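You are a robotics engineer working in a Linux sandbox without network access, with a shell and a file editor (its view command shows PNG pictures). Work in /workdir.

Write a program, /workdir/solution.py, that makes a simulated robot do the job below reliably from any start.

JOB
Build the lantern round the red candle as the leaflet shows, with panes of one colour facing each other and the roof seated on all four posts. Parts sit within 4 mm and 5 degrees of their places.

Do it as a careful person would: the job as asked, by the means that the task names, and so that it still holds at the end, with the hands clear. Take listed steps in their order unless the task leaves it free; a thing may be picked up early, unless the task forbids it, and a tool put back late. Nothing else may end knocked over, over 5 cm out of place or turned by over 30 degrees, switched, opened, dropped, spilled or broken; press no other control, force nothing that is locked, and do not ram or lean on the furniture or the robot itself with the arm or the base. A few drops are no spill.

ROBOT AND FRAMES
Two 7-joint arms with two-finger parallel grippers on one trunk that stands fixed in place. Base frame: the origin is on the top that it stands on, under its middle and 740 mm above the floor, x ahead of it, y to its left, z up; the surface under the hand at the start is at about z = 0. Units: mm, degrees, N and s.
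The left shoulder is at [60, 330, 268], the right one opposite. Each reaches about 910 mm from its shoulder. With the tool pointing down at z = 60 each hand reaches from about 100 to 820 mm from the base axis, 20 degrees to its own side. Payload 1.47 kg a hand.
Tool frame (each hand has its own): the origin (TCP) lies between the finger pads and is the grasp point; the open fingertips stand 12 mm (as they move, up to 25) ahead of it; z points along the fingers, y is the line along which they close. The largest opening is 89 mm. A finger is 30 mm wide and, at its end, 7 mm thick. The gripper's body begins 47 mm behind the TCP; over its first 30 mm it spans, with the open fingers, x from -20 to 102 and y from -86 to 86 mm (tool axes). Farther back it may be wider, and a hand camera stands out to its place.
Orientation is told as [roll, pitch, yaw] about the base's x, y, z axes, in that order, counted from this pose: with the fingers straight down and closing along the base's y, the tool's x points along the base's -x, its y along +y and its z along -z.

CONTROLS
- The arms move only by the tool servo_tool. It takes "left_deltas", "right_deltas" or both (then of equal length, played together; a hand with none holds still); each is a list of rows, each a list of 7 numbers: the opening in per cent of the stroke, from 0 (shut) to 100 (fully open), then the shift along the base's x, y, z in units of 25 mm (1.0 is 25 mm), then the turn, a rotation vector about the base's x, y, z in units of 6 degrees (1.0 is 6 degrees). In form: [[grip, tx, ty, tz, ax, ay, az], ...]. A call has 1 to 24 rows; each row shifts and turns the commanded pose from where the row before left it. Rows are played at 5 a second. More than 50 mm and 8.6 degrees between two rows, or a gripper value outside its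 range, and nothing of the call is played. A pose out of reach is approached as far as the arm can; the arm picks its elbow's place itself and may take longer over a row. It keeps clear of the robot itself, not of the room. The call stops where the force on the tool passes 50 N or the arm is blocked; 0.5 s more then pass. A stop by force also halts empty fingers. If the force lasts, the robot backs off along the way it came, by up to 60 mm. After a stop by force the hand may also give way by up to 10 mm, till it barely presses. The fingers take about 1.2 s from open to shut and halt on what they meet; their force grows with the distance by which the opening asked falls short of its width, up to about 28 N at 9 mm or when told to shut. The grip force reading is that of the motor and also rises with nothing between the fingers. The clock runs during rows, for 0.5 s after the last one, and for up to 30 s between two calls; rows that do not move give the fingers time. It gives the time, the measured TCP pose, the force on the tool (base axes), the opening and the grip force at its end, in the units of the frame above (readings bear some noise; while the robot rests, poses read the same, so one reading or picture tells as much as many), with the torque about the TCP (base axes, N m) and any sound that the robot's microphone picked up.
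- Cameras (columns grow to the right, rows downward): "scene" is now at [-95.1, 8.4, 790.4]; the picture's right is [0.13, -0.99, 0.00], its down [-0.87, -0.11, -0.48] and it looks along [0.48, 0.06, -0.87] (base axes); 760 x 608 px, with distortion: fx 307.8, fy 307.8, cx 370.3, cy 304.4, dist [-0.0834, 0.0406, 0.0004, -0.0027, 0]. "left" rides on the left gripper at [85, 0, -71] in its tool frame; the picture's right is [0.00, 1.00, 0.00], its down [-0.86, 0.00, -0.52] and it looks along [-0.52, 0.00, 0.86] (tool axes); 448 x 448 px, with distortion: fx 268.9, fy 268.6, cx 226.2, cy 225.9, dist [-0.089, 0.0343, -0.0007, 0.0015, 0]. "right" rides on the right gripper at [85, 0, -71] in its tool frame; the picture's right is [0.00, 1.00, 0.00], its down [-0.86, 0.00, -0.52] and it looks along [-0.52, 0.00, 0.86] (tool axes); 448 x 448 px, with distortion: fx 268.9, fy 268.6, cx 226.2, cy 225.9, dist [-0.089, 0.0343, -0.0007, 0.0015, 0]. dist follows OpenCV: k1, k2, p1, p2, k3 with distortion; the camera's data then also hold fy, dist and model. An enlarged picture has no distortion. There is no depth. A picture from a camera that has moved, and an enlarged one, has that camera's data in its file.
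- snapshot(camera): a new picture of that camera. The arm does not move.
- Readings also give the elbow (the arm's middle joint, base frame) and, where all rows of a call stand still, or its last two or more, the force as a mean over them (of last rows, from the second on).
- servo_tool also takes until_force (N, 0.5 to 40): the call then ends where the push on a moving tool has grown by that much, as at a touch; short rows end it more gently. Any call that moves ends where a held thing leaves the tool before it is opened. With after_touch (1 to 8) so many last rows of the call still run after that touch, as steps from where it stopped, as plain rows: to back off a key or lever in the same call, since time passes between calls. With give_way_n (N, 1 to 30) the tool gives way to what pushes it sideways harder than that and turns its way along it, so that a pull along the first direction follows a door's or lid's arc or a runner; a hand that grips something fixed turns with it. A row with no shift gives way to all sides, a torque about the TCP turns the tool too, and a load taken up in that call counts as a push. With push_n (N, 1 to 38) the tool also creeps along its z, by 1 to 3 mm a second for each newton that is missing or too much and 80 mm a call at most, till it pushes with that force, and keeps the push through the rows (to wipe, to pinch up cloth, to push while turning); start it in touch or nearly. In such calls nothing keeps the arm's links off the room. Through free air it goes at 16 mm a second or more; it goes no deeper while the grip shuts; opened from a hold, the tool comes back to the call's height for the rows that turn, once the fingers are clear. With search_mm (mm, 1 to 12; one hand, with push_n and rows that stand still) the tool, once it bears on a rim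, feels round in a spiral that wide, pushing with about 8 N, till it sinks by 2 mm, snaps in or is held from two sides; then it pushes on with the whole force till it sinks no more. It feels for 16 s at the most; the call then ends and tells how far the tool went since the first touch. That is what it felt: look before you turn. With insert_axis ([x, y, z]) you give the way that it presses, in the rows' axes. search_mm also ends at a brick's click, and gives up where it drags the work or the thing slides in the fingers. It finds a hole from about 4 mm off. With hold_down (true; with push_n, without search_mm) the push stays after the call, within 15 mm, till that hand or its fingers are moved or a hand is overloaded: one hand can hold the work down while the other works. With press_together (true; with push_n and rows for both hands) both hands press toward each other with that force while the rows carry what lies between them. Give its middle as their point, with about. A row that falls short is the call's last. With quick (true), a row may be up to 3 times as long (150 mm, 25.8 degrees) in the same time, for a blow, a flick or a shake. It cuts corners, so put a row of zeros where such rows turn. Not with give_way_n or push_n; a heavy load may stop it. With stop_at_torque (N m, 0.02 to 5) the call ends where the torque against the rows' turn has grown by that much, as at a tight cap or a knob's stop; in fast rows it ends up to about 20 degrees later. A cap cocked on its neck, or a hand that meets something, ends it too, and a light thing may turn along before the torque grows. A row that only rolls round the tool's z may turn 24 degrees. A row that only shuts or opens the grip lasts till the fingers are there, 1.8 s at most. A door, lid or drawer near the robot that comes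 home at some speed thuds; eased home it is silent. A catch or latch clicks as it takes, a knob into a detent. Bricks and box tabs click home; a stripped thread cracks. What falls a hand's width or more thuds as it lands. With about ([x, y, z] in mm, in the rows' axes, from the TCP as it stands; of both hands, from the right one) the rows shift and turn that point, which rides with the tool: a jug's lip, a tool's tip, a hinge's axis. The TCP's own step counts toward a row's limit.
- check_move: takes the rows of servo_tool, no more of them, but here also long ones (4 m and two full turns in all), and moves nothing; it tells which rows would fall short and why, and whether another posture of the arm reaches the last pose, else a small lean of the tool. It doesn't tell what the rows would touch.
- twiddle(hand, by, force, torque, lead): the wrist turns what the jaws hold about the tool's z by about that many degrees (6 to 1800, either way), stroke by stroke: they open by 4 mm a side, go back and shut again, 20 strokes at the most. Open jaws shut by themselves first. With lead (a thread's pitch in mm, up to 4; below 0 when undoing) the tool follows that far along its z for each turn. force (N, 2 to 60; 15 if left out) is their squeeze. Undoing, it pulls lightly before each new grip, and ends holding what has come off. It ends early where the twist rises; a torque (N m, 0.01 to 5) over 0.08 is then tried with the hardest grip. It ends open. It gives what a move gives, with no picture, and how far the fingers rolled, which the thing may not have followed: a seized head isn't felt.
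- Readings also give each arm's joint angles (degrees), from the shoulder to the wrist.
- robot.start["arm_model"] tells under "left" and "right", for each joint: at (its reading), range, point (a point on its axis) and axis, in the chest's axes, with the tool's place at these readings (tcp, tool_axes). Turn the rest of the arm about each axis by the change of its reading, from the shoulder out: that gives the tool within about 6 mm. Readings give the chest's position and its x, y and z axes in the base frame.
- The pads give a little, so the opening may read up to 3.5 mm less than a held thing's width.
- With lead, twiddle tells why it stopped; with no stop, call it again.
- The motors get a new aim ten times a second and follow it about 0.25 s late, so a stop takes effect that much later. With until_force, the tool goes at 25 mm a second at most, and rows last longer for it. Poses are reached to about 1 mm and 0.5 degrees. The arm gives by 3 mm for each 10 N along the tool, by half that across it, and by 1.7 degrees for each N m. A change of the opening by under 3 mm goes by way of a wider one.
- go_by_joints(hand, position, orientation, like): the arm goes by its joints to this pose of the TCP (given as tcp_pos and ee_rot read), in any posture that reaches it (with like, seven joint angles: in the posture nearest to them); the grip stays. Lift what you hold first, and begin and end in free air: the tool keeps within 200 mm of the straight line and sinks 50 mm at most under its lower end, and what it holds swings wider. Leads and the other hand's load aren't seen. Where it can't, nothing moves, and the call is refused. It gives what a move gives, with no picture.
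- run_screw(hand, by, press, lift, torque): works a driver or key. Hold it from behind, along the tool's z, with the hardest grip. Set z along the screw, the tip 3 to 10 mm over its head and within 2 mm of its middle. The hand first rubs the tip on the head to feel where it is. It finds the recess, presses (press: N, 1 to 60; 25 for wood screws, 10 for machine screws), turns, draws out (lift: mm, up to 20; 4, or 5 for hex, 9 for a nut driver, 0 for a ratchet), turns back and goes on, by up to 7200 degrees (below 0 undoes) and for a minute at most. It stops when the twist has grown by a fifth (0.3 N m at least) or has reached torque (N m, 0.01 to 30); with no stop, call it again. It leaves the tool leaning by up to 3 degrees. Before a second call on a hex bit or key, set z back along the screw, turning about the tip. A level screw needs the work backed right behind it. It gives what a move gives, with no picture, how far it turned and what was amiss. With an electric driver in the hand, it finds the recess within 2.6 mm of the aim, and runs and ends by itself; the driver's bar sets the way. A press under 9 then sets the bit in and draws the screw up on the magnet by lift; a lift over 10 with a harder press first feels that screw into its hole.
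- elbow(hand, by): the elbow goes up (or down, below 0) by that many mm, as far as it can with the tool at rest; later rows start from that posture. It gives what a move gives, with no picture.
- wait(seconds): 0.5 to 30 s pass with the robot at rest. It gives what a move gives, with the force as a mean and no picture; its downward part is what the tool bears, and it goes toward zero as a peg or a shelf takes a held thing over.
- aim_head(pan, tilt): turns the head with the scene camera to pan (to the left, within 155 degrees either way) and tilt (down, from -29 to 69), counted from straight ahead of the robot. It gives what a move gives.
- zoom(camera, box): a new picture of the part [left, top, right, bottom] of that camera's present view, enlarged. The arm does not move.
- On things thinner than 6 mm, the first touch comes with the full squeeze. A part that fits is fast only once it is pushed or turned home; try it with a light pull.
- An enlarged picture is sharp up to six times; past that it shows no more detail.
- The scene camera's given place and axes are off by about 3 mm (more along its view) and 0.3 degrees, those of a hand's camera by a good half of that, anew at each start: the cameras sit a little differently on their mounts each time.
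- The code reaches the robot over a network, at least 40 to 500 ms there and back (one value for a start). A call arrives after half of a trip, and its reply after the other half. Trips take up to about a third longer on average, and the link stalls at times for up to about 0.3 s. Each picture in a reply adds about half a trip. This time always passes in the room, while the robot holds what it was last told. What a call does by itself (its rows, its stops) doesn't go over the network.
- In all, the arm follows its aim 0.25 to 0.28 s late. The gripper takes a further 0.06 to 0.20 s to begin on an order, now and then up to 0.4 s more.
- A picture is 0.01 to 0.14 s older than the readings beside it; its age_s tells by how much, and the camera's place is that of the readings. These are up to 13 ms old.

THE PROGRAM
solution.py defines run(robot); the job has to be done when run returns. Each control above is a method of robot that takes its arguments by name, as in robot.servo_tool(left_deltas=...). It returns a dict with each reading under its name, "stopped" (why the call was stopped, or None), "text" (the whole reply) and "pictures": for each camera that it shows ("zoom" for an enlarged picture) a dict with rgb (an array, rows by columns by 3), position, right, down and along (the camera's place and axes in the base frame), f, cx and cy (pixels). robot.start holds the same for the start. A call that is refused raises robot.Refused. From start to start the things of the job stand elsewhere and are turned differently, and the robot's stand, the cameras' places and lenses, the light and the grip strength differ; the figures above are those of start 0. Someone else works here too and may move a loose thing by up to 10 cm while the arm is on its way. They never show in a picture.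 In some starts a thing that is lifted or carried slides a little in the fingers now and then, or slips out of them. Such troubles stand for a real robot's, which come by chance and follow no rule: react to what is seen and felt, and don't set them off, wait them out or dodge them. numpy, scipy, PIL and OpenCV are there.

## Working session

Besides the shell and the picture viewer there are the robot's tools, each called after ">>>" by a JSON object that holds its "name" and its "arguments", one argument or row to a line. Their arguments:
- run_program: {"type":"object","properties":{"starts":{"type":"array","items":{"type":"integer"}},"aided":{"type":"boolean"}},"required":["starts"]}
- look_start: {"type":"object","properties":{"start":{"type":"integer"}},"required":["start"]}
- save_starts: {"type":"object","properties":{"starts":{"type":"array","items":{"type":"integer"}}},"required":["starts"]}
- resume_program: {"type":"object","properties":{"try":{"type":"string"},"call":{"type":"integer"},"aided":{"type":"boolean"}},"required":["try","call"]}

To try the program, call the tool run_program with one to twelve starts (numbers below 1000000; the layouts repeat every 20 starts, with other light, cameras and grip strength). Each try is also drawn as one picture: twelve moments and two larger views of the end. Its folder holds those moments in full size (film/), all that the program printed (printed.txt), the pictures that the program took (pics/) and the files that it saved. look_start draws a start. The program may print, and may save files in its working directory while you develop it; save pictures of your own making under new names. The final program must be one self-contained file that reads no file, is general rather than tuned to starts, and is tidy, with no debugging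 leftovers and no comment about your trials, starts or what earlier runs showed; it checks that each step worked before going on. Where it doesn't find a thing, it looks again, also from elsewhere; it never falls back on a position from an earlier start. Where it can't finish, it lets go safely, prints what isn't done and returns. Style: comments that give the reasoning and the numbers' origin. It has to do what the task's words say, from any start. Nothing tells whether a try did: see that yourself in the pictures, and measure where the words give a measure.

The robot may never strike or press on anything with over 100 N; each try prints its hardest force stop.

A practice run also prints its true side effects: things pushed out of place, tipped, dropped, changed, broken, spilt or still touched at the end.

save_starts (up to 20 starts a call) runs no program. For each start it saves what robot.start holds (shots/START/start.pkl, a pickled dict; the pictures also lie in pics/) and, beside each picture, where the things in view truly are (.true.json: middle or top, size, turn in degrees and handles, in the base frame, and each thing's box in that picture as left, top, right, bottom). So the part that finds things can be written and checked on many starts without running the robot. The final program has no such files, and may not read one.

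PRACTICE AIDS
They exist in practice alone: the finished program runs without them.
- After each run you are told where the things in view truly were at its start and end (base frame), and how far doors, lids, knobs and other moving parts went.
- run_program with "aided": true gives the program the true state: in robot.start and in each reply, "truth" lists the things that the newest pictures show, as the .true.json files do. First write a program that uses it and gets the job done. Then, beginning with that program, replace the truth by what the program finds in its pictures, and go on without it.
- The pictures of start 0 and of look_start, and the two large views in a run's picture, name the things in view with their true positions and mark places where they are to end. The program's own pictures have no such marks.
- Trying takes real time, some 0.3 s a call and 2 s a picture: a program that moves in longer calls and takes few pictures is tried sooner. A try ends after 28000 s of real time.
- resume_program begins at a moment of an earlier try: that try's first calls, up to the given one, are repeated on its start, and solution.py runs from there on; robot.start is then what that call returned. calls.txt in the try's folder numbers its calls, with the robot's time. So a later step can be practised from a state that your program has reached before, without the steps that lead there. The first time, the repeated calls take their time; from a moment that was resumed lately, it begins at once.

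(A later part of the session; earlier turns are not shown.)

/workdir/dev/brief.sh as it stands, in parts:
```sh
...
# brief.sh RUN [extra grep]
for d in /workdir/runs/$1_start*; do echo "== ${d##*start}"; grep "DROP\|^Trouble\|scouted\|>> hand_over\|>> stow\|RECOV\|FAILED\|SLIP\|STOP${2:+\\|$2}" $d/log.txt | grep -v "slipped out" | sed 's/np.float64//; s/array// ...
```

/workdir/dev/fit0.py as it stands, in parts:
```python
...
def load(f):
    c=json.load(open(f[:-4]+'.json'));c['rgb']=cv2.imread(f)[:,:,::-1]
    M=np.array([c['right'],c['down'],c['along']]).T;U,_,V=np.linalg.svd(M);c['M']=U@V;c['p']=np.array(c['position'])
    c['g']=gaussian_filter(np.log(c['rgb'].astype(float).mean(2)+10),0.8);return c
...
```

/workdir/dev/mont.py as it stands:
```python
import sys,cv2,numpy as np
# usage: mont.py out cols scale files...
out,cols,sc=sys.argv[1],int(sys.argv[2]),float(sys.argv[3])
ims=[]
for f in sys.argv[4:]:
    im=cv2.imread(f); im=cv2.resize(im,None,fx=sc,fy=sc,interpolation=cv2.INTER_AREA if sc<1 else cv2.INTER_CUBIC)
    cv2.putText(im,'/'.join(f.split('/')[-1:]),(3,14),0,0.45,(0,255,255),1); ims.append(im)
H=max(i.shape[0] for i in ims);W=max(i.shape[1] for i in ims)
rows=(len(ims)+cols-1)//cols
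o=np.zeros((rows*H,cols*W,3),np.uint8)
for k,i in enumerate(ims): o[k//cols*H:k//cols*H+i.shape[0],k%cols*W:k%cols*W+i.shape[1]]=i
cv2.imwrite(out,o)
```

View /workdir/runs/036_start57/film.png

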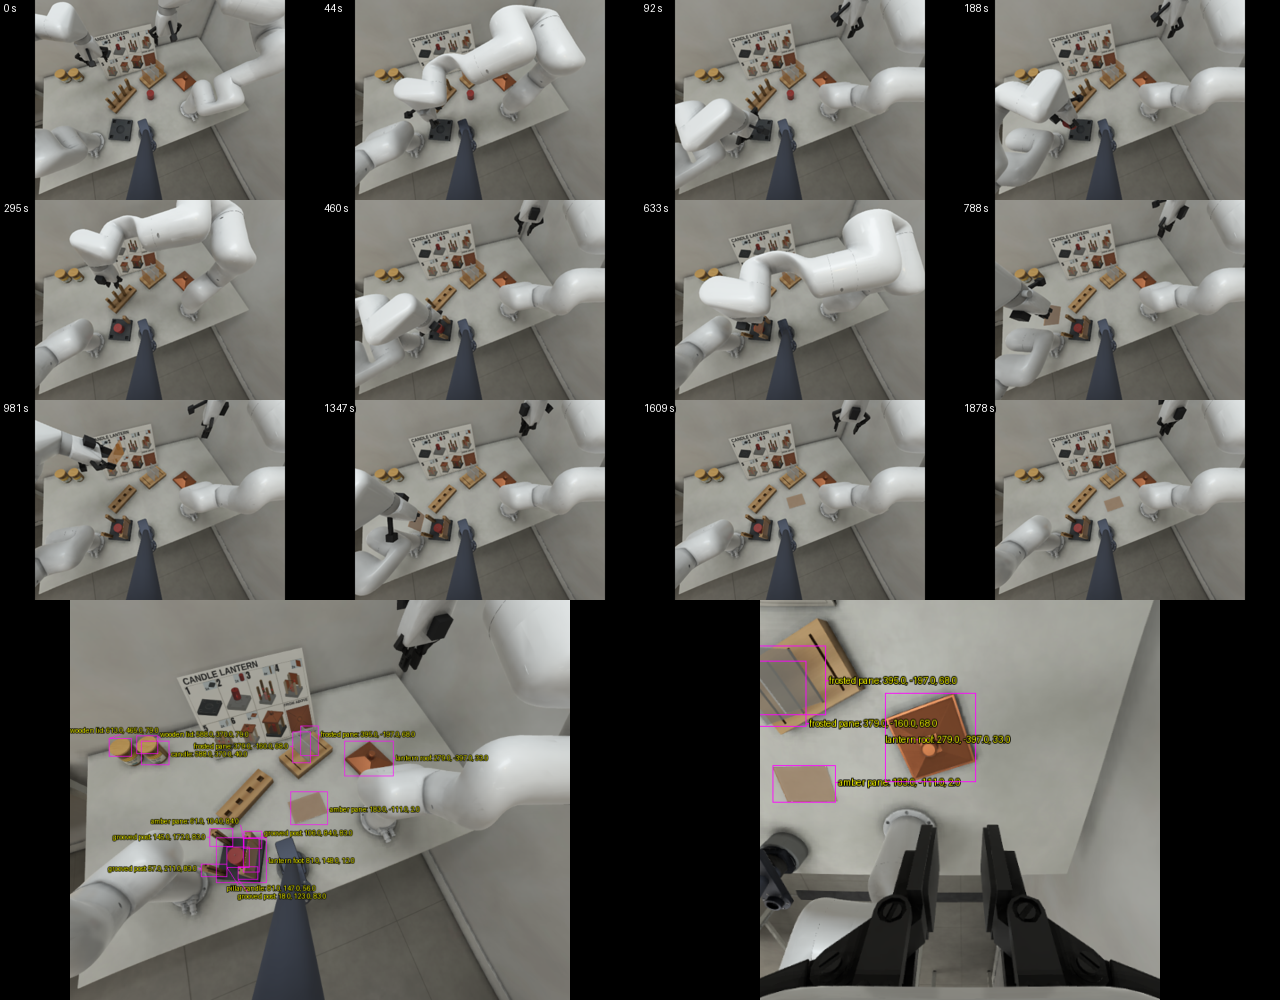

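```bash
cd /workdir; awk '/^\[4[4-9][0-9]|^\[5[0-9][0-9]|^Trouble/' runs/036_start57/log.txt | grep -v "ELBOW\|pick_out\|likely" | sed 's/np.float64//g; s/array//g' | cut -c1-190 | awk '/chk/{c++; if(c>3)next} !/chk/{c=0} {print}' | head -130
```

```text
Trouble: the candle isn't where it was.
[444   672]   feel pat True lowest 143.48 off [-0.85 -0.02  4.48] F [-0.1  0.1  0.7]
[447   675]   fit <genexpr> post s0.88 n74 d [-0.47  0.41 -0.11 -0.07  0.02 -0.  ] at [ 16.6 122.4 157.9] -23.9
[447   675]   fit <genexpr> post s0.94 n74 d [-0.77  0.42 -0.18 -0.08 -1.46  0.02] at [ 16.3 122.6 157.8] -23.8
[448   675]   fit <genexpr> post s0.89 n105 d [ 0.16  0.36  0.11 -0.01  0.07 -0.25] at [104.4  83.3 158.1] 65.9
[448   675]   fit <genexpr> post s0.89 n105 d [ 0.16  0.36  0.1  -0.01  0.07 -0.25] at [104.4  83.3 158.1] 65.9
[448   675]   seated True
[448   675] @state
[448   675] >> fetch_pane
[454   683]   fit <genexpr> pane block s0.77 n164 d [-0.11 -0.18  0.    0.   -0.    0.  ] at [ 385.6 -179.6    0. ] 113.4
[454   683]   fit <genexpr> pane block s0.77 n164 d [-0.11 -0.18  0.    0.   -0.    0.  ] at [ 385.6 -179.6    0. ] 113.4
[455   683]   fit <genexpr> pane s0.07 n119 d [-1.05  0.12  0.01 -0.01  0.1  -0.05] at [ 414.3 -243.4  127.9] -156.7
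[455   683]   fit <genexpr> pane s0.13 n118 d [-0.84 -0.14 -0.03  0.09  0.14  0.  ] at [ 411.  -236.3  127.9] -156.6
[455   683]   fit <genexpr> pane s0.16 n119 d [-0.24 -0.2  -0.   -0.02  0.12 -0.24] at [ 396.  -203.   127.9] -156.9
[455   683]   fit <genexpr> pane s0.78 n119 d [ 0.24  0.43  0.01 -0.25 -0.19 -0.02] at [ 392.8 -196.8  128. ] -156.7
[455   683]   fit <genexpr> pane s0.81 n119 d [ 0.24 -0.56  0.04  0.39 -0.18 -0.16] at [ 377.9 -162.5  128. ] -156.8
[455   683]   fit <genexpr> pane s0.14 n119 d [ 1.72  0.56 -0.01  0.19 -0.13 -0.07] at [ 374.  -157.2  127.9] -156.7
[455   683]   fit <genexpr> pane s0.81 n116 d [ 0.09 -0.65 -0.04  0.15 -0.14 -0.18] at [ 360.6 -122.   127.9] -156.8
[455   683]   fit <genexpr> pane s0.20 n119 d [ 0.97  0.34 -0.    0.08  0.12  0.22] at [ 357.1 -116.3  127.9] -156.4
[455   683]   panes {1: 'frosted', 2: 'frosted', 3: 'amber'}
[456   683]   chk right : row 6, 7 (row 6: the arm would meet the other arm; short by 30.0 mm and 3.0 degrees; no clear posture reaches the last pose from here; it doe
[457   683]   chk right : row 8, 9 (row 8: the arm would meet the other arm; short by 36.0 mm and 2.0 degrees; no clear posture reaches the last pose from here; it doe
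[458   683]   chk right : row 7, 8 (row 7: the arm would meet the other arm; short by 34.0 mm and 2.0 degrees; no clear posture reaches the last pose from here; it doe
[465   683] >> park
[473   698]   plan left cost 784 [(([ 336., -129.,  221.]), 23, 'tilt 15'), (([ 356., -120.,  139.]), 23, 'tilt 15'), (([103., 189., 155.]), 156, 'tilt 15')]
[477   706]   fit <genexpr> pane block s1.00 n164 d [-0.06 -0.67  0.   -0.    0.    0.06] at [ 386.2 -179.4    0. ] 113.4
[477   706]   fit <genexpr> pane block s1.00 n164 d [-0.06 -0.67  0.   -0.    0.    0.06] at [ 386.2 -179.4    0. ] 113.4
[479   710]   fit <genexpr> pane block s0.99 n164 d [-0.02  0.07  0.   -0.    0.   -0.01] at [ 386.2 -179.5    0. ] 113.4
[479   710]   fit <genexpr> pane block s0.99 n164 d [-0.02  0.07  0.   -0.    0.   -0.01] at [ 386.2 -179.5    0. ] 113.4
[480   714]   feel grasp False lowest 118.69 off [-0.36 -0.33  0.87] F [-0.6 -0.1  0.7]
[481   716]   feel grasp False lowest 110.89 off [ 0.38  0.25 -0.17] F [ 0.  -0.1  0.3]
[484   723]   weigh 0.65 pane
[484   723] @state
[487   731] >> install
[488   731]   fit check_hold pane s0.89 n90 d [ 0.2  -0.67 -0.6  -0.05 -2.09 -0.19] at [ 99.9 188.6 302.2] -24.3
[488   731]   hold [  0.15   0.67 -11.74   0.03  17.19  -0.2 ] w 2.8
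[489   731]   fit <genexpr> foot s0.98 n201 d [ 0.47 -0.35 -0.   -0.    0.    0.01] at [ 80.7 146.6  -0. ] 66.2
[489   731]   fit <genexpr> foot s0.98 n201 d [ 0.48 -0.35 -0.   -0.    0.    0.01] at [ 80.7 146.6  -0. ] 66.2
[492   737]   felt [ -8.14   0.72 -39.36]
[494   737]   fit check_hold pane s0.62 n93 d [-1.24 -0.02  0.51 -0.18  1.44  0.04] at [ 98.8 191.9 284.9] -23.6
[494   737]   fit check_hold pane s0.58 n94 d [-1.93 -0.05 -0.14 -0.13  2.92 -0.05] at [101.7 190.6 283. ] -23.7
[494   737]   fit check_hold pane s0.60 n92 d [ 0.41 -0.02  0.42 -0.18  0.09  0.07] at [ 96.8 192.8 285.9] -23.6
[494   737]   fit check_hold pane s0.63 n93 d [ 1.27 -0.02  0.61 -0.16 -1.58  0.06] at [ 98.6 192.  285.2] -23.6
[494   737]   fit check_hold pane s0.63 n94 d [ 0.55 -0.05  0.03 -0.12  0.31 -0.01] at [101.4 190.7 283.5] -23.7
[494   737]   fit check_hold pane s0.63 n92 d [ 2.83 -0.01  0.46 -0.14 -2.48  0.06] at [ 96.5 192.9 286.1] -23.6
[494   737]   fit check_hold pane s0.51 n95 d [ 1.13 -0.05  0.99 -0.5  -2.33 -0.18] at [103.5 189.8 285.3] -23.9
[494   737]   fit check_hold pane s0.48 n96 d [-0.04 -0.09  0.71 -0.5  -0.63 -0.23] at [105.9 188.7 283.8] -23.9
[494   737]   fit check_hold pane s0.55 n95 d [-1.32 -0.01  0.5  -0.11  0.83 -0.03] at [ 97.8 192.4 285.8] -23.7
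[494   737]   fit check_hold pane s0.62 n92 d [ 0.63 -0.04 -0.21 -0.23  0.76  0.05] at [ 95.4 193.4 284.9] -23.6
[494   737]   fit check_hold pane s0.64 n94 d [ 2.92 -0.04  0.22 -0.1  -2.59  0.02] at [101.1 190.9 283.9] -23.6
[494   737]   fit check_hold pane s0.72 n89 d [ 0.51  0.04  0.33 -0.17 -0.85 -0.16] at [ 91.9 195.  286.6] -23.8
[494   737]   hold [  0.97   0.68 -39.71   0.2   10.04  -0.37] w 2.8
[495   737]   fit <genexpr> foot s1.00 n117 d [-0.13 -0.05  0.   -0.    0.   -0.04] at [ 80.7 146.5   0. ] 66.1
[495   737]   fit <genexpr> foot s1.00 n117 d [-0.13 -0.05  0.   -0.    0.   -0.04] at [ 80.7 146.5   0. ] 66.1
[496   737]   fit <genexpr> post s0.88 n89 d [-0.32 -0.48  0.1   0.17 -0.06 -0.18] at [144.5 171.3 158.1] 155.9
[496   737]   fit <genexpr> post s0.89 n89 d [-0.33 -0.49  0.12  0.18 -0.09 -0.17] at [144.5 171.3 158.1] 155.9
[497   737]   fit <genexpr> post s0.94 n70 d [-0.29 -0.45 -0.17 -0.03 -0.15 -0.26] at [ 55.9 210.3 157.8] -114.2
[497   737]   fit <genexpr> post s0.97 n70 d [-0.29 -0.63 -0.22  0.72 -0.15 -0.23] at [ 55.8 210.4 157.8] -114.1
[502   750]   enter True [-1.22 -0.78 -4.77] F [ 0.7 -1.2 -1.8]
[504   753]   enter True [ 0.61  0.73 -3.72] F [-0.3  0.1 -0.6]
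[514   772]   set_down False [-1.84 -0.28 79.96] F [ 0.6 -0.5 -1. ]
Trouble: the pane met nothing where it should have.
[517   782] >> back_off
[518   783] @state
[520   785] >> install
[521   785]   fit check_hold pane s0.56 n105 d [ 1.56  0.44 -0.28  0.19 -3.81  0.12] at [101.1 189.8 305.2] -23.6
[521   785]   fit check_hold pane s0.47 n105 d [ 0.7   0.7   0.18  0.36 -0.42  0.47] at [104.1 188.8 304.9] -23.2
[521   785]   fit check_hold pane s0.57 n105 d [ 1.1   0.52  0.07  0.04 -0.79  0.18] at [ 97.1 191.6 306.2] -23.5
[521   785]   fit check_hold pane s0.73 n91 d [-0.53 -2.17 -0.54 -0.46  2.88  0.64] at [ 95.6 189.3 305.6] -23.0
[521   785]   hold [  4.22   2.85 -40.13   0.7    3.16   0.25] w 2.8
[522   785]   fit <genexpr> foot s0.98 n216 d [ 0.32  0.14 -0.   -0.    0.    0.02] at [ 80.7 146.9  -0. ] 66.1
[522   785]   fit <genexpr> foot s0.98 n216 d [ 0.33  0.14 -0.   -0.    0.    0.02] at [ 80.7 146.9  -0. ] 66.1
Trouble: the pane met nothing where it should have.
[524   793] >> back_off
[525   795] @state
[525   795] >> stow
[526   795]   chk left : row 3 (row 3: the arm would meet the other arm; short by 22.0 mm and 0.0 degrees; no clear posture reaches the last pose from here; it does wi
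[527   795]   chk left : row 4 (row 4: the arm would meet the other arm; short by 24.0 mm and 0.0 degrees; no clear posture reaches the last pose from here; it does wi
[528   795]   chk left : row 4 (row 4: the arm would meet the other arm; short by 22.0 mm and 0.0 degrees; no clear posture reaches the last pose from here; it does wi
[533   804]   fit check_hold pane s0.49 n78 d [ 0.02 -1.08 -0.01  0.68  0.03  0.12] at [209.5 -60.8 130.4] -28.0
[533   804]   fit check_hold pane s0.49 n80 d [ 0.   -1.06  0.    0.67 -0.01  0.17] at [213.  -62.8 130.4] -27.9
[533   804]   fit check_hold pane s0.49 n76 d [-0.02 -1.08  0.    0.68  0.02  0.07] at [206.  -58.8 130.4] -28.0
[533   804]   fit check_hold pane s0.49 n78 d [ 0.   -1.09 -0.    0.63  0.    0.09] at [207.2 -59.2 130.7] -29.7
[533   804]   fit check_hold pane s0.55 n114 d [-0.04 -1.18  0.    0.61  0.12  0.32] at [210.6 -61.2 130.8] -29.5
[533   804]   fit check_hold pane s0.54 n107 d [-0.02 -1.24  0.01  0.59  0.06  0.29] at [203.7 -57.3 130.8] -29.5
[533   804]   fit check_hold pane s0.49 n80 d [-0.03 -1.07  0.01  0.71 -0.    0.17] at [211.9 -62.3 130.3] -26.3
[533   804]   fit check_hold pane s0.51 n90 d [ 1.56  2.45  0.27  0.67 -0.64 -0.37] at [218.  -62.6 128.1] -26.5
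[533   804]   fit check_hold pane s0.49 n78 d [ 0.01 -1.08 -0.    0.72 -0.    0.11] at [208.4 -60.4 130.3] -26.3
[533   804]   fit check_hold pane s0.49 n76 d [ 0.01 -1.1  -0.    0.58  0.02  0.06] at [205.  -57.5 131.1] -31.4
[533   804]   fit check_hold pane s0.49 n78 d [ 0.01 -1.09 -0.    0.58  0.01  0.12] at [208.5 -59.5 131.1] -31.3
[533   804]   fit check_hold pane s0.53 n101 d [ 0.01 -1.26  0.    0.55  0.02  0.27] at [201.5 -55.6 131.2] -31.2
[533   804]   fit check_hold pane s0.68 n116 d [ 2.16  1.88  0.01  0.74 -1.09  0.35] at [217.3 -62.7 128.4] -23.9
[533   804]   hold [ -3.51   0.96 -39.93   0.01  12.25   0.63] w 2.8
[539   818]   feel lower False lowest -16.07 off [-0.2   0.7  -1.07] F [ 0.   0.4 -1.1]
[539   818]   let go pane top at [210.31 -59.51  70.29] on foot [-136.29 -202.04   70.29] tilt 45.9 F [ 0.   0.4 -1.1]
[541   822] @state
[541   822] >> find_stray amber
[541   822] >> scout 210 amber
[541   822] >> park
[578   872]   scouted 0.76 (([215.13, -68.17,   2.79]), (90.49623061446273))
[578   872] >> scout 160 amber
Trouble: a post isn't standing in its socket.
Trouble: a post isn't standing in its socket.
```

```bash
cd /workdir; python3 - <<'E'
import pickle
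E=pickle.load(open('runs/036_start57/elb.pkl','rb'))
for n,name,side,d in E:
    if 484<=n<=524: print(n,name,side,d[side+'_tcp_pos'],d[side+'_ee_rot'],d[side+'_joint angles'],d[side+'_elbow'])
E
sed -n 486,520p runs/036_start57/calls.txt | tr '\n' ';'; ls runs/036_start57 | grep -v "^fit_" ; grep -n "plan " runs/036_start57/log.txt | sed 's/np.float64//g; s/array//g'| cut -c1-200;  for d in runs/*_start17 runs/*_start37; do echo $d; grep "plan " $d/log.txt | sed 's/np.float64//g; s/array//g'| cut -c1-200 | tail -5; done
```

```text
486 servo_tool left [151.8, 129.5, 313.8] [0.0, -14.7, 130.2] [27.1, -43.1, 23.3, 133.7, 14.1, 101.7, -6.1] [-95.5, 386.3, 517.0]
487 servo_tool left [103.1, 187.9, 313.5] [0.1, -14.9, 155.9] [22.7, -61.4, 18.1, 142.2, 18.7, 112.3, 10.3] [-164.9, 404.3, 451.4]
490 servo_tool left [107.0, 194.0, 318.0] [-0.1, -16.9, 156.7] [22.0, -59.4, 17.0, 141.2, 17.5, 113.6, 10.1] [-154.7, 401.4, 460.6]
491 servo_tool left [106.5, 193.7, 318.4] [-0.1, -16.7, 156.6] [22.1, -59.6, 17.1, 141.1, 17.6, 113.6, 10.1] [-154.7, 401.4, 460.6]
492 servo_tool left [103.4, 190.5, 324.4] [-0.3, -16.7, 156.6] [22.2, -59.2, 17.5, 139.8, 17.9, 114.4, 10.8] [-156.0, 400.6, 460.6]
498 servo_tool left [94.9, 194.7, 328.2] [-0.4, -5.7, 156.8] [23.7, -70.8, 17.4, 142.5, 18.0, 112.4, 11.8] [-183.6, 423.0, 412.4]
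499 servo_tool left [94.2, 193.3, 328.0] [0.1, -5.2, 156.3] [24.0, -71.2, 17.3, 142.7, 18.3, 112.0, 11.5] [-185.1, 422.1, 411.1]
500 servo_tool left [95.2, 193.9, 327.3] [-0.4, -4.8, 156.8] [23.8, -71.6, 17.6, 142.9, 18.1, 111.8, 11.8] [-186.8, 420.3, 409.9]
501 servo_tool left [95.4, 193.7, 322.5] [-0.4, -4.7, 156.8] [23.9, -72.0, 17.8, 143.8, 18.3, 111.4, 11.8] [-186.1, 419.2, 405.5]
502 servo_tool left [93.2, 193.1, 316.1] [-0.4, -4.8, 156.8] [24.2, -72.9, 18.3, 145.0, 18.8, 111.0, 12.0] [-188.5, 425.6, 405.5]
503 servo_tool left [93.5, 193.0, 315.3] [-0.4, -4.8, 156.8] [24.2, -73.0, 18.3, 145.2, 18.9, 110.9, 12.0] [-189.8, 421.8, 400.5]
504 servo_tool left [94.0, 194.2, 309.3] [-0.4, -4.7, 156.8] [24.4, -73.7, 18.4, 146.4, 19.0, 110.4, 11.9] [-191.3, 426.2, 400.8]
505 servo_tool left [107.3, 188.8, 305.3] [-0.2, -9.9, 156.8] [22.9, -66.3, 18.3, 145.2, 18.7, 109.3, 10.6] [-177.6, 409.5, 432.6]
506 servo_tool left [107.4, 188.6, 285.6] [-0.2, -9.8, 156.8] [23.4, -67.9, 19.3, 148.9, 19.6, 107.1, 10.5] [-181.3, 414.8, 421.9]
507 servo_tool left [107.4, 188.3, 285.6] [-0.2, -9.8, 156.8] [23.5, -67.9, 19.4, 148.9, 19.7, 107.1, 10.5] [-181.3, 414.8, 421.9]
508 servo_tool left [107.3, 188.4, 287.7] [-0.2, -9.9, 156.8] [23.4, -67.7, 19.2, 148.5, 19.6, 107.4, 10.6] [-177.1, 413.1, 425.5]
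509 servo_tool left [106.8, 188.7, 284.8] [-0.2, -9.9, 156.8] [23.6, -67.9, 19.3, 149.0, 19.7, 107.1, 10.6] [-180.8, 414.7, 427.6]
510 servo_tool left [107.0, 188.3, 284.8] [-0.2, -9.8, 156.8] [23.6, -68.0, 19.4, 149.0, 19.7, 107.0, 10.6] [-180.8, 414.7, 427.6]
511 servo_tool left [107.3, 189.5, 286.1] [-0.1, -9.9, 156.8] [23.6, -67.9, 19.1, 148.9, 19.5, 107.3, 10.5] [-180.8, 414.7, 427.6]
512 servo_tool left [107.6, 188.6, 285.2] [-0.1, -9.8, 156.7] [23.6, -67.9, 19.2, 149.0, 19.5, 107.0, 10.6] [-177.7, 415.2, 423.5]
513 servo_tool left [107.0, 188.3, 284.1] [-0.2, -9.5, 156.7] [23.8, -68.3, 19.4, 149.2, 19.7, 106.8, 10.7] [-178.2, 419.2, 422.4]
514 servo_tool left [105.9, 189.0, 285.9] [-0.1, -10.0, 156.7] [23.8, -67.9, 19.2, 148.9, 19.6, 107.4, 10.7] [-177.4, 415.2, 424.9]
515 servo_tool left [106.6, 189.4, 337.1] [-0.1, -10.0, 156.7] [22.9, -63.5, 16.8, 139.1, 17.2, 112.8, 11.3] [-164.7, 410.3, 445.1]
516 servo_tool left [110.3, 193.2, 344.6] [-0.1, -10.0, 156.7] [22.7, -62.8, 15.9, 137.8, 16.3, 113.5, 10.8] [-165.5, 407.8, 446.3]
517 servo_tool left [109.6, 192.2, 303.3] [-0.2, -10.1, 156.2] [23.7, -66.0, 17.6, 145.7, 17.9, 108.9, 10.2] [-173.7, 415.7, 434.2]
518 servo_tool left [110.6, 192.7, 345.4] [-0.1, -10.1, 156.2] [23.0, -62.4, 15.8, 137.6, 16.1, 113.4, 10.7] [-159.5, 408.8, 447.2]
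520 servo_tool left [107.0, 187.4, 344.4] [-0.2, -10.1, 156.7] [22.9, -62.4, 16.8, 137.5, 17.2, 113.4, 11.7] [-164.4, 405.4, 447.1]
523 servo_tool left [108.4, 195.8, 345.9] [-0.6, -3.1, 156.0] [24.0, -69.2, 15.9, 139.7, 15.6, 111.2, 10.7] [-180.6, 422.6, 418.8]
524 servo_tool left [108.6, 194.5, 303.9] [-0.7, -3.2, 156.0] [25.0, -73.1, 17.8, 147.8, 17.5, 107.2, 10.6] [-187.1, 429.0, 400.2]
486 729.1 s servo_tool;487 730.8 s servo_tool;488 731.2 s zoom;489 731.8 s zoom;490 733.4 s servo_tool;491 734.7 s servo_tool;492 736.7 s servo_tool;493 737.1 s zoom;494 737.6 s zoom;495 739.4 s zoom;496 740.3 s zoom;497 741.0 s zoom;498 743.1 s servo_tool;499 744.1 s servo_tool;500 745.5 s servo_tool;501 747.2 s servo_tool;502 749.5 s servo_tool;503 750.5 s servo_tool;504 752.9 s servo_tool;505 754.8 s servo_tool;506 757.0 s servo_tool;507 758.7 s servo_tool;508 760.4 s servo_tool;509 762.0 s servo_tool;510 764.0 s servo_tool;511 765.8 s servo_tool;512 767.4 s servo_tool;513 770.0 s servo_tool;514 771.7 s servo_tool;515 774.8 s servo_tool;516 775.8 s servo_tool;517 781.5 s servo_tool;518 783.4 s servo_tool;519 783.8 s check_move;520 784.8 s servo_tool;calls.txt
elb.pkl
film
film.png
fits.pkl
log.txt
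pics
printed.txt
solution.py
states.pkl
80:[104   118]   plan left cost 98 [(([ 228., -123.,  144.]), 55, 'tilt 15'), (([ 241., -106.,   62.]), 55, 'tilt 15'), (([ 83., 144.,  78.]), 126, 'tilt 15')]
94:[125   154]   plan left cost 118 [(([269., -61., 144.]), 87, 'tilt 15'), (([270., -39.,  62.]), 87, 'tilt 15'), (([ 83., 144.,  78.]), 126, 'tilt 15')]
163:[163   231]   plan right cost 54 [(([335.,  13., 227.]), -57, 'tilt 0'), (([335.,  13., 142.]), -57, 'tilt 0'), (([106.,  84., 142.]), -204, 'tilt 0')]
197:[208   306]   plan left cost 318 [(([289.,  80., 224.]), 124, 'tilt 15'), (([301.,  62., 142.]), 124, 'tilt 15'), (([142., 168., 142.]), 246, 'tilt 15')]
238:[265   393]   plan left cost 398 [(([274., 106., 227.]), 124, 'tilt 0'), (([274., 106., 142.]), 124, 'tilt 0'), (([ 17., 122., 142.]), 246, 'tilt 0')]
302:[351   483]   plan left cost 1100 [(([229., 172., 224.]), 304, 'tilt 15'), (([242., 154., 142.]), 304, 'tilt 15'), (([ 55., 207., 142.]), 66, 'tilt 15')]
350:[408   594]   plan right cost 278 [(([ 412., -240.,  222.]), -157, 'tilt 0'), (([ 412., -240.,  137.]), -157, 'tilt 0'), (([ 62., 103., 153.]), -204, 'tilt 0')]
409:[473   698]   plan left cost 784 [(([ 336., -129.,  221.]), 23, 'tilt 15'), (([ 356., -120.,  139.]), 23, 'tilt 15'), (([103., 189., 155.]), 156, 'tilt 15')]
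510:[612   939]   plan left cost 147 [(([212., -84.,  95.]), 70, 'tilt 1'), (([210., -85.,  10.]), 70, 'tilt 1'), (([310.,  40., 380.]), 270, 'tilt 45')]
592:[787  1240]   plan right cost 104 [(([228., -60., 166.]), -180, 'tilt 0'), (([228., -60.,  81.]), -180, 'tilt 0'), (([310., -40., 380.]), -270, 'tilt 45')]
782:[1084  1765]   plan left cost 145 [(([ 195., -100.,   95.]), 87, 'tilt 1'), (([ 196., -102.,   11.]), 87, 'tilt 1'), (([310.,  40., 380.]), 270, 'tilt 45')]
runs/017_start17
runs/018_start17
[195   252]   plan left cost 97 [(([305.,  60., 142.]), 124, 'tilt 0'), (([145., 173., 142.]), 246, 'tilt 0')]
[226   300]   plan left cost 142 [(([275., 106., 142.]), 124, 'tilt 0'), (([ 18., 123., 142.]), 246, 'tilt 0')]
[268   351]   plan left cost 625 [(([242., 155., 141.]), 304, 'tilt 15'), (([ 56., 208., 142.]), 66, 'tilt 15')]
[344   416]   plan right cost 383 [(([ 415., -239.,  122.]), -157, 'tilt 0'), (([210., -60., 114.]), -120, 'tilt 0')]
[369   468]   plan left cost 342 [(([ 362., -119.,  122.]), 203, 'tilt 0'), (([ 63., 104., 138.]), 156, 'tilt 0')]
runs/021_start17
[292   410]   plan left cost 389 [(([ 362., -119.,  222.]), 23, 'tilt 0'), (([ 362., -119.,  137.]), 23, 'tilt 0'), (([ 38., 167., 153.]), 66, 'tilt 0')]
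[428   512]   plan left cost 395 [(([ 397., -199.,  222.]), 203, 'tilt 0'), (([ 397., -199.,  137.]), 203, 'tilt 0'), (([ 62., 104., 153.]), 156, 'tilt 0')]
[475   593]   plan left cost 250 [(([ 380., -159.,  207.]), 203, 'tilt 0'), (([ 380., -159.,  122.]), 203, 'tilt 0'), (([101., 192., 138.]), 156, 'tilt 0')]
[521   662]   plan left cost 230 [(([ 267., -360.,  149.]), 108, 'tilt 22'), (([ 277., -391.,   70.]), 108, 'tilt 22'), (([ 77., 150., 218.]), 156, 'tilt 22')]
[543   685]   plan left cost 316 [(([ 292., -417.,  149.]), 106, 'tilt 22'), (([ 300., -447.,   70.]), 106, 'tilt 22'), (([ 77., 150., 218.]), 156, 'tilt 22')]
runs/034_start17
runs/028_start37
[566   553]   plan right cost 256 [(([ 411., -240.,  222.]), -157, 'tilt 0'), (([ 411., -240.,  137.]), -157, 'tilt 0'), (([125., 128., 153.]), -114, 'tilt 0')]
[652   647]   plan left cost 831 [(([ 359., -118.,  222.]), 24, 'tilt 0'), (([ 359., -118.,  137.]), 24, 'tilt 0'), (([ 36., 166., 153.]), 66, 'tilt 0')]
[714   738]   plan right cost 273 [(([ 394., -199.,  222.]), -157, 'tilt 0'), (([ 394., -199.,  137.]), -157, 'tilt 0'), (([ 61., 103., 153.]), -204, 'tilt 0')]
[805   835]   plan left cost 458 [(([ 331., -178.,  194.]), 24, 'tilt 30'), (([ 370., -161.,  120.]), 24, 'tilt 30'), (([106., 188., 136.]), 156, 'tilt 30')]
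[863   922]   plan right cost 54 [(([ 298., -395.,  151.]), -162, 'tilt 12'), (([ 281., -401.,   68.]), -162, 'tilt 12'), (([ 83., 146., 216.]), -204, 'tilt 12')]grep: runs/034_start17/log.txt: No such file or directory
```

```bash
cd /workdir; awk '/^\[8[2-4][0-9]/' runs/036_start57/log.txt | grep -v ELBOW | sed 's/np.float64//g; s/array//g' | cut -c1-170 | head -30; cd runs/036_start57; python3 ../../dev/mont.py /tmp/m.png 3 0.8 $(ls fit_494_*pane* | tail -1) $(ls fit_83[345]_* | tail -3) $(ls fit_84[78]_* | tail -2)
```

```text
[824  1313] @state
[826  1319] >> install
[827  1319]   fit check_hold pane s0.88 n35 d [ 2.47  0.75 -0.55  0.02  0.8  -0.09] at [ 97.6 191.2 303.3] 156.1
[827  1319]   hold [-3.12 -0.75  5.05 -0.02 -1.29 -0.09] w 3.2
[828  1319]   fit <genexpr> foot s0.90 n10 d [ 0.17 -0.29 -0.   -0.   -0.    0.14] at [ 81.  146.9  -0. ] 66.3
[828  1319]   fit <genexpr> foot s0.90 n10 d [ 0.16 -0.3  -0.   -0.   -0.    0.14] at [ 81.  146.9  -0. ] 66.3
[831  1329]   felt [-3.19 -0.75  8.23]
[833  1329]   fit check_hold pane s0.84 n19 d [ 0.15 -0.01 -0.18 -0.   -0.28  0.08] at [100.7 191.2 285.1] 156.3
[833  1329]   hold [-3.34 -0.73  8.05 -0.02 -1.02 -0.01] w 3.2
[834  1329]   fit <genexpr> foot s0.00 n0 d [ 0.  0.  0.  0.  0. -0.] at [ 80.7 146.9   0. ] 66.1
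[834  1329]   fit <genexpr> foot s0.00 n0 d [ 0.  0.  0.  0.  0. -0.] at [ 80.7 146.9   0. ] 66.1
[835  1329]   fit <genexpr> post s0.00 n0 d [-0.  0.  0.  0.  0.  0.] at [144.  171.3 158. ] 156.1
[835  1329]   fit <genexpr> post s0.00 n0 d [-0.  0.  0.  0.  0.  0.] at [144.  171.3 158. ] 156.1
[835  1329] >> back_off
[837  1332] @state
[839  1334] >> install
[840  1334]   fit check_hold pane s0.93 n47 d [ 0.6   0.26 -0.27  0.39 -0.45 -0.06] at [ 99.5 190.5 304.5] 155.6
[840  1334]   hold [-3.93 -0.99  7.77 -0.4  -0.57 -0.07] w 3.2
[841  1334]   fit <genexpr> foot s1.00 n48 d [-0.46 -0.51  0.   -0.    0.    0.11] at [ 81.  146.2   0. ] 66.2
[841  1334]   fit <genexpr> foot s1.00 n48 d [-0.49 -0.51  0.   -0.    0.    0.12] at [ 81.  146.2   0. ] 66.3
[844  1343]   felt [-3.9  -1.02  4.59]
[846  1343]   fit check_hold pane s0.93 n27 d [-0.35 -0.13  0.28 -0.    0.6  -0.13] at [100.4 190.2 286.1] 156.1
[846  1343]   hold [-3.55 -0.89  4.88 -0.4  -1.17 -0.2 ] w 3.2
[847  1343]   fit <genexpr> foot s0.00 n0 d [0. 0. 0. 0. 0. 0.] at [ 81.  146.2   0. ] 66.2
[847  1343]   fit <genexpr> foot s0.00 n0 d [0. 0. 0. 0. 0. 0.] at [ 81.  146.2   0. ] 66.2
[848  1343]   fit <genexpr> post s0.00 n0 d [-0.  0.  0.  0.  0. -0.] at [144.2 170.8 158. ] 156.2
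[848  1343]   fit <genexpr> post s0.00 n0 d [-0.  0.  0.  0.  0. -0.] at [144.2 170.8 158. ] 156.2
[848  1343] >> back_off
```

View /tmp/m.png

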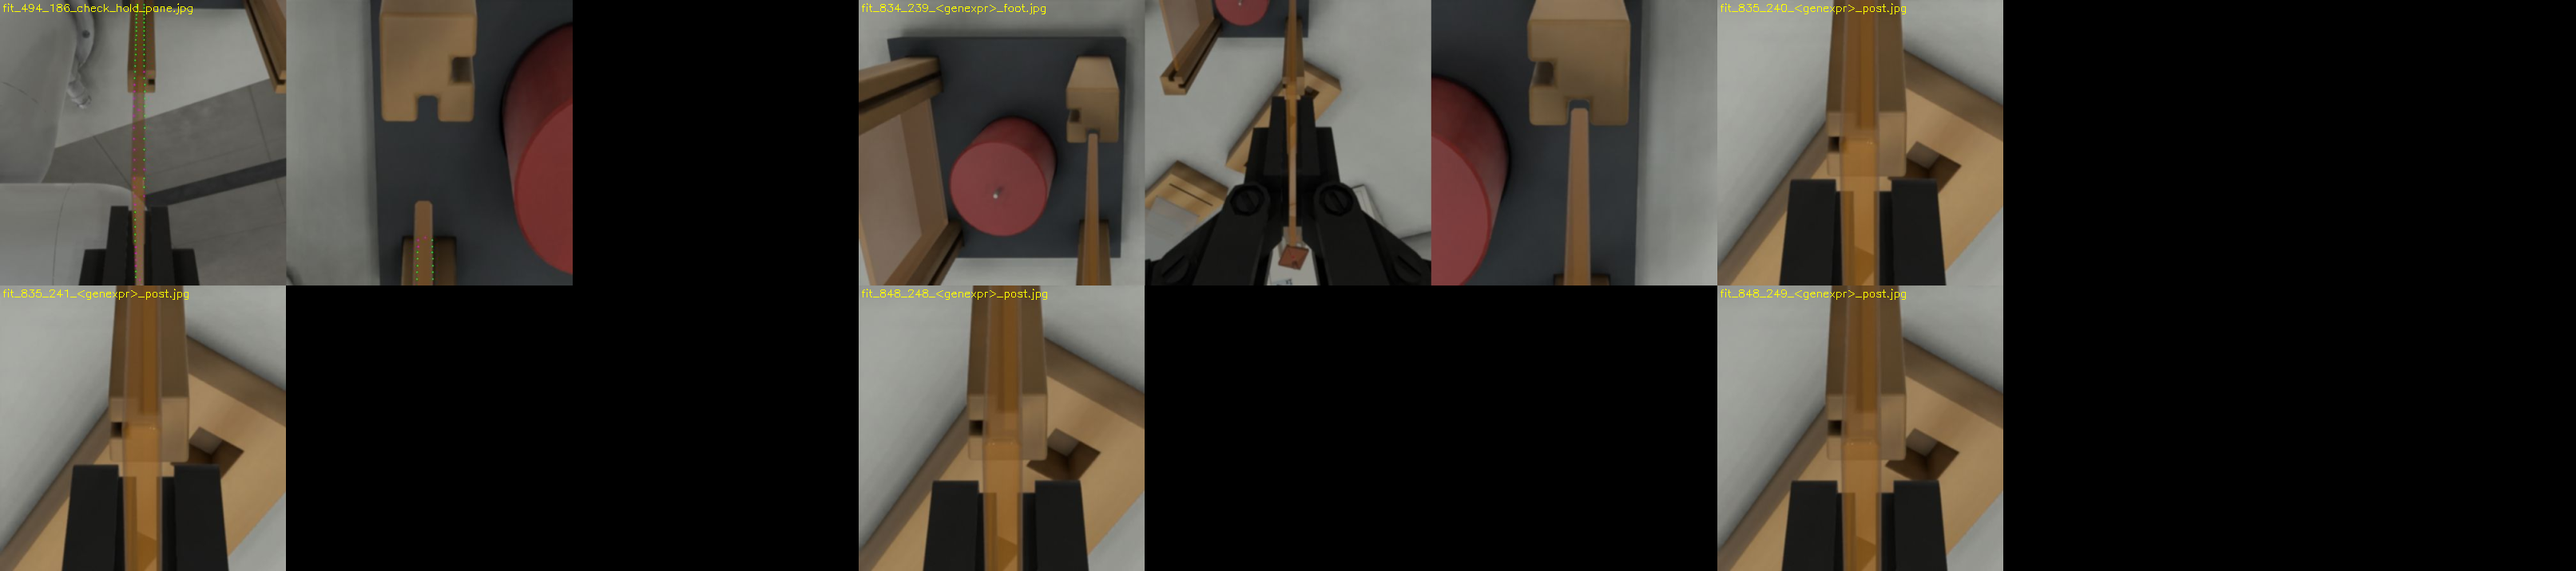

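```bash
cd /workdir; cat src/10_geometry.py | sed -n 1,160p
```

```text
"""Builds the lantern as the leaflet shows: the candle into the foot, four posts with their grooves
toward each other, two amber panes opposite each other, two frosted ones, and the roof.

The head's camera finds the kit. Each hand's camera is then calibrated on the foot, for the fits
have under a millimetre of play. A part is measured again just before it is gripped and once more
in the fingers, is felt into its place with a few newtons, and is checked after the release. Any
step may raise Trouble; the hands then back off, look again and go on from what they find, which
includes picking up a part that has slipped out of the fingers.
"""

import itertools
from collections import namedtuple
from contextlib import suppress

import cv2
import numpy as np
from scipy import ndimage
from scipy.optimize import least_squares
from scipy.spatial import KDTree
from scipy.spatial.transform import Rotation

# ----------------------------------------------------------------------------------------------
# Poses are 4 x 4 matrices; lengths are in mm, angles in degrees.
# ----------------------------------------------------------------------------------------------

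X, Y, Z = np.eye(3)


def pose(position=(0, 0, 0), yaw=0.0):
    c, s = np.cos(np.radians(yaw)), np.sin(np.radians(yaw))
    T = np.eye(4)
    T[:2, :2] = [[c, -s], [s, c]]
    T[:3, 3] = position
    return T


def step(d):
    """The pose for six numbers: a shift and a rotation vector."""
    T = pose(d[:3])
    T[:3, :3] = Rotation.from_rotvec(np.asarray(d[3:], float), degrees=True).as_matrix()
    return T


def unstep(T):
    return np.r_[T[:3, 3], Rotation.from_matrix(T[:3, :3]).as_rotvec(degrees=True)]


def turn(axis, angle):
    return step(np.r_[0, 0, 0, np.asarray(axis) * angle])


def swing(a, b):
    """The least turn that takes the direction a to b."""
    axis = np.cross(a, b)
    return turn(unit(axis), np.degrees(np.arctan2(norm(axis), a @ b)))


def inv(T):
    return np.linalg.inv(T)


def apply(T, points):
    return np.asarray(points, float) @ T[:3, :3].T + T[:3, 3]


def at(T):
    return T[:3, 3].copy()


def shifted(T, shift):
    return pose(shift) @ T


def at_height(T, z):
    return shifted(T, Z * (z - T[2, 3]))


def norm(v):
    return np.linalg.norm(v, axis=-1)


def unit(v):
    return v / (norm(v)[..., None] + 1e-12)


def wrap(angle, period=360.0):
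    return (angle + period / 2) % period - period / 2


def yaw_of(T):
    """The turn about the vertical that is left when the tilt is taken out."""
    return np.degrees(np.arctan2(T[1, 0] - T[0, 1], T[0, 0] + T[1, 1]))


def tilt_of(T):
    return np.degrees(np.arccos(np.clip(T[2, 2], -1, 1)))


def upright(T):
    return pose(at(T), yaw_of(T))


def nearest_alike(T, like, period):
    """Of the poses of a symmetric part, the one that is turned most nearly as `like`."""
    return T @ pose(yaw=period * round(yaw_of(inv(T) @ like) / period))


def apart(A, B):
    """The distance between two poses, seen from above."""
    return norm(at(A)[:2] - at(B)[:2])


def same_place(A, B):
    """Whether two poses of a part agree at its top and further down."""
    return norm(apply(A, [0 * Z, -100 * Z]) - apply(B, [0 * Z, -100 * Z])).max() < 12


CORNERS = np.array(list(itertools.product((-1, 1), repeat=3)), float)


class Box(namedtuple("Box", "frame half")):
    @staticmethod
    def between(low, high):
        low, high = np.array(low, float), np.array(high, float)
        return Box(pose((low + high) / 2), abs(high - low) / 2)

    @staticmethod
    def along(a, b, radius):
        return Box(shifted(swing(Z, b - a), (a + b) / 2), np.array([radius, radius, norm(b - a) / 2]))

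    def moved(self, T):
        return Box(T @ self.frame, self.half)

    def grown(self, margin):
        return Box(self.frame, self.half + margin)

    def corners(self):
        return apply(self.frame, CORNERS * self.half)

    def dots(self):
        """Points all over the box, 12 mm apart at most."""
        axes = [np.linspace(-h, h, int(h / 6) + 2) for h in self.half]
        grid = np.stack(np.meshgrid(*axes), -1).reshape(-1, 3)
        return apply(self.frame, grid[np.isclose(abs(grid), self.half).any(1)])

    def distance(self, points):
        """From points to the box; below zero inside it."""
        over = abs(apply(inv(self.frame), points)) - self.half
        return norm(np.maximum(over, 0)) + np.minimum(over.max(-1), 0)

    def hides(self, eye, points):
        """Which points the box hides from the eye."""
        local = inv(self.frame)
        origin = apply(local, eye)
        ray = apply(local, points) - origin + 1e-9
        a, b = (-self.half - origin) / ray, (self.half - origin) / ray
        enter, leave = np.minimum(a, b).max(1), np.maximum(a, b).min(1)
        return (enter < leave) & (enter < 1) & (leave > 0)
```

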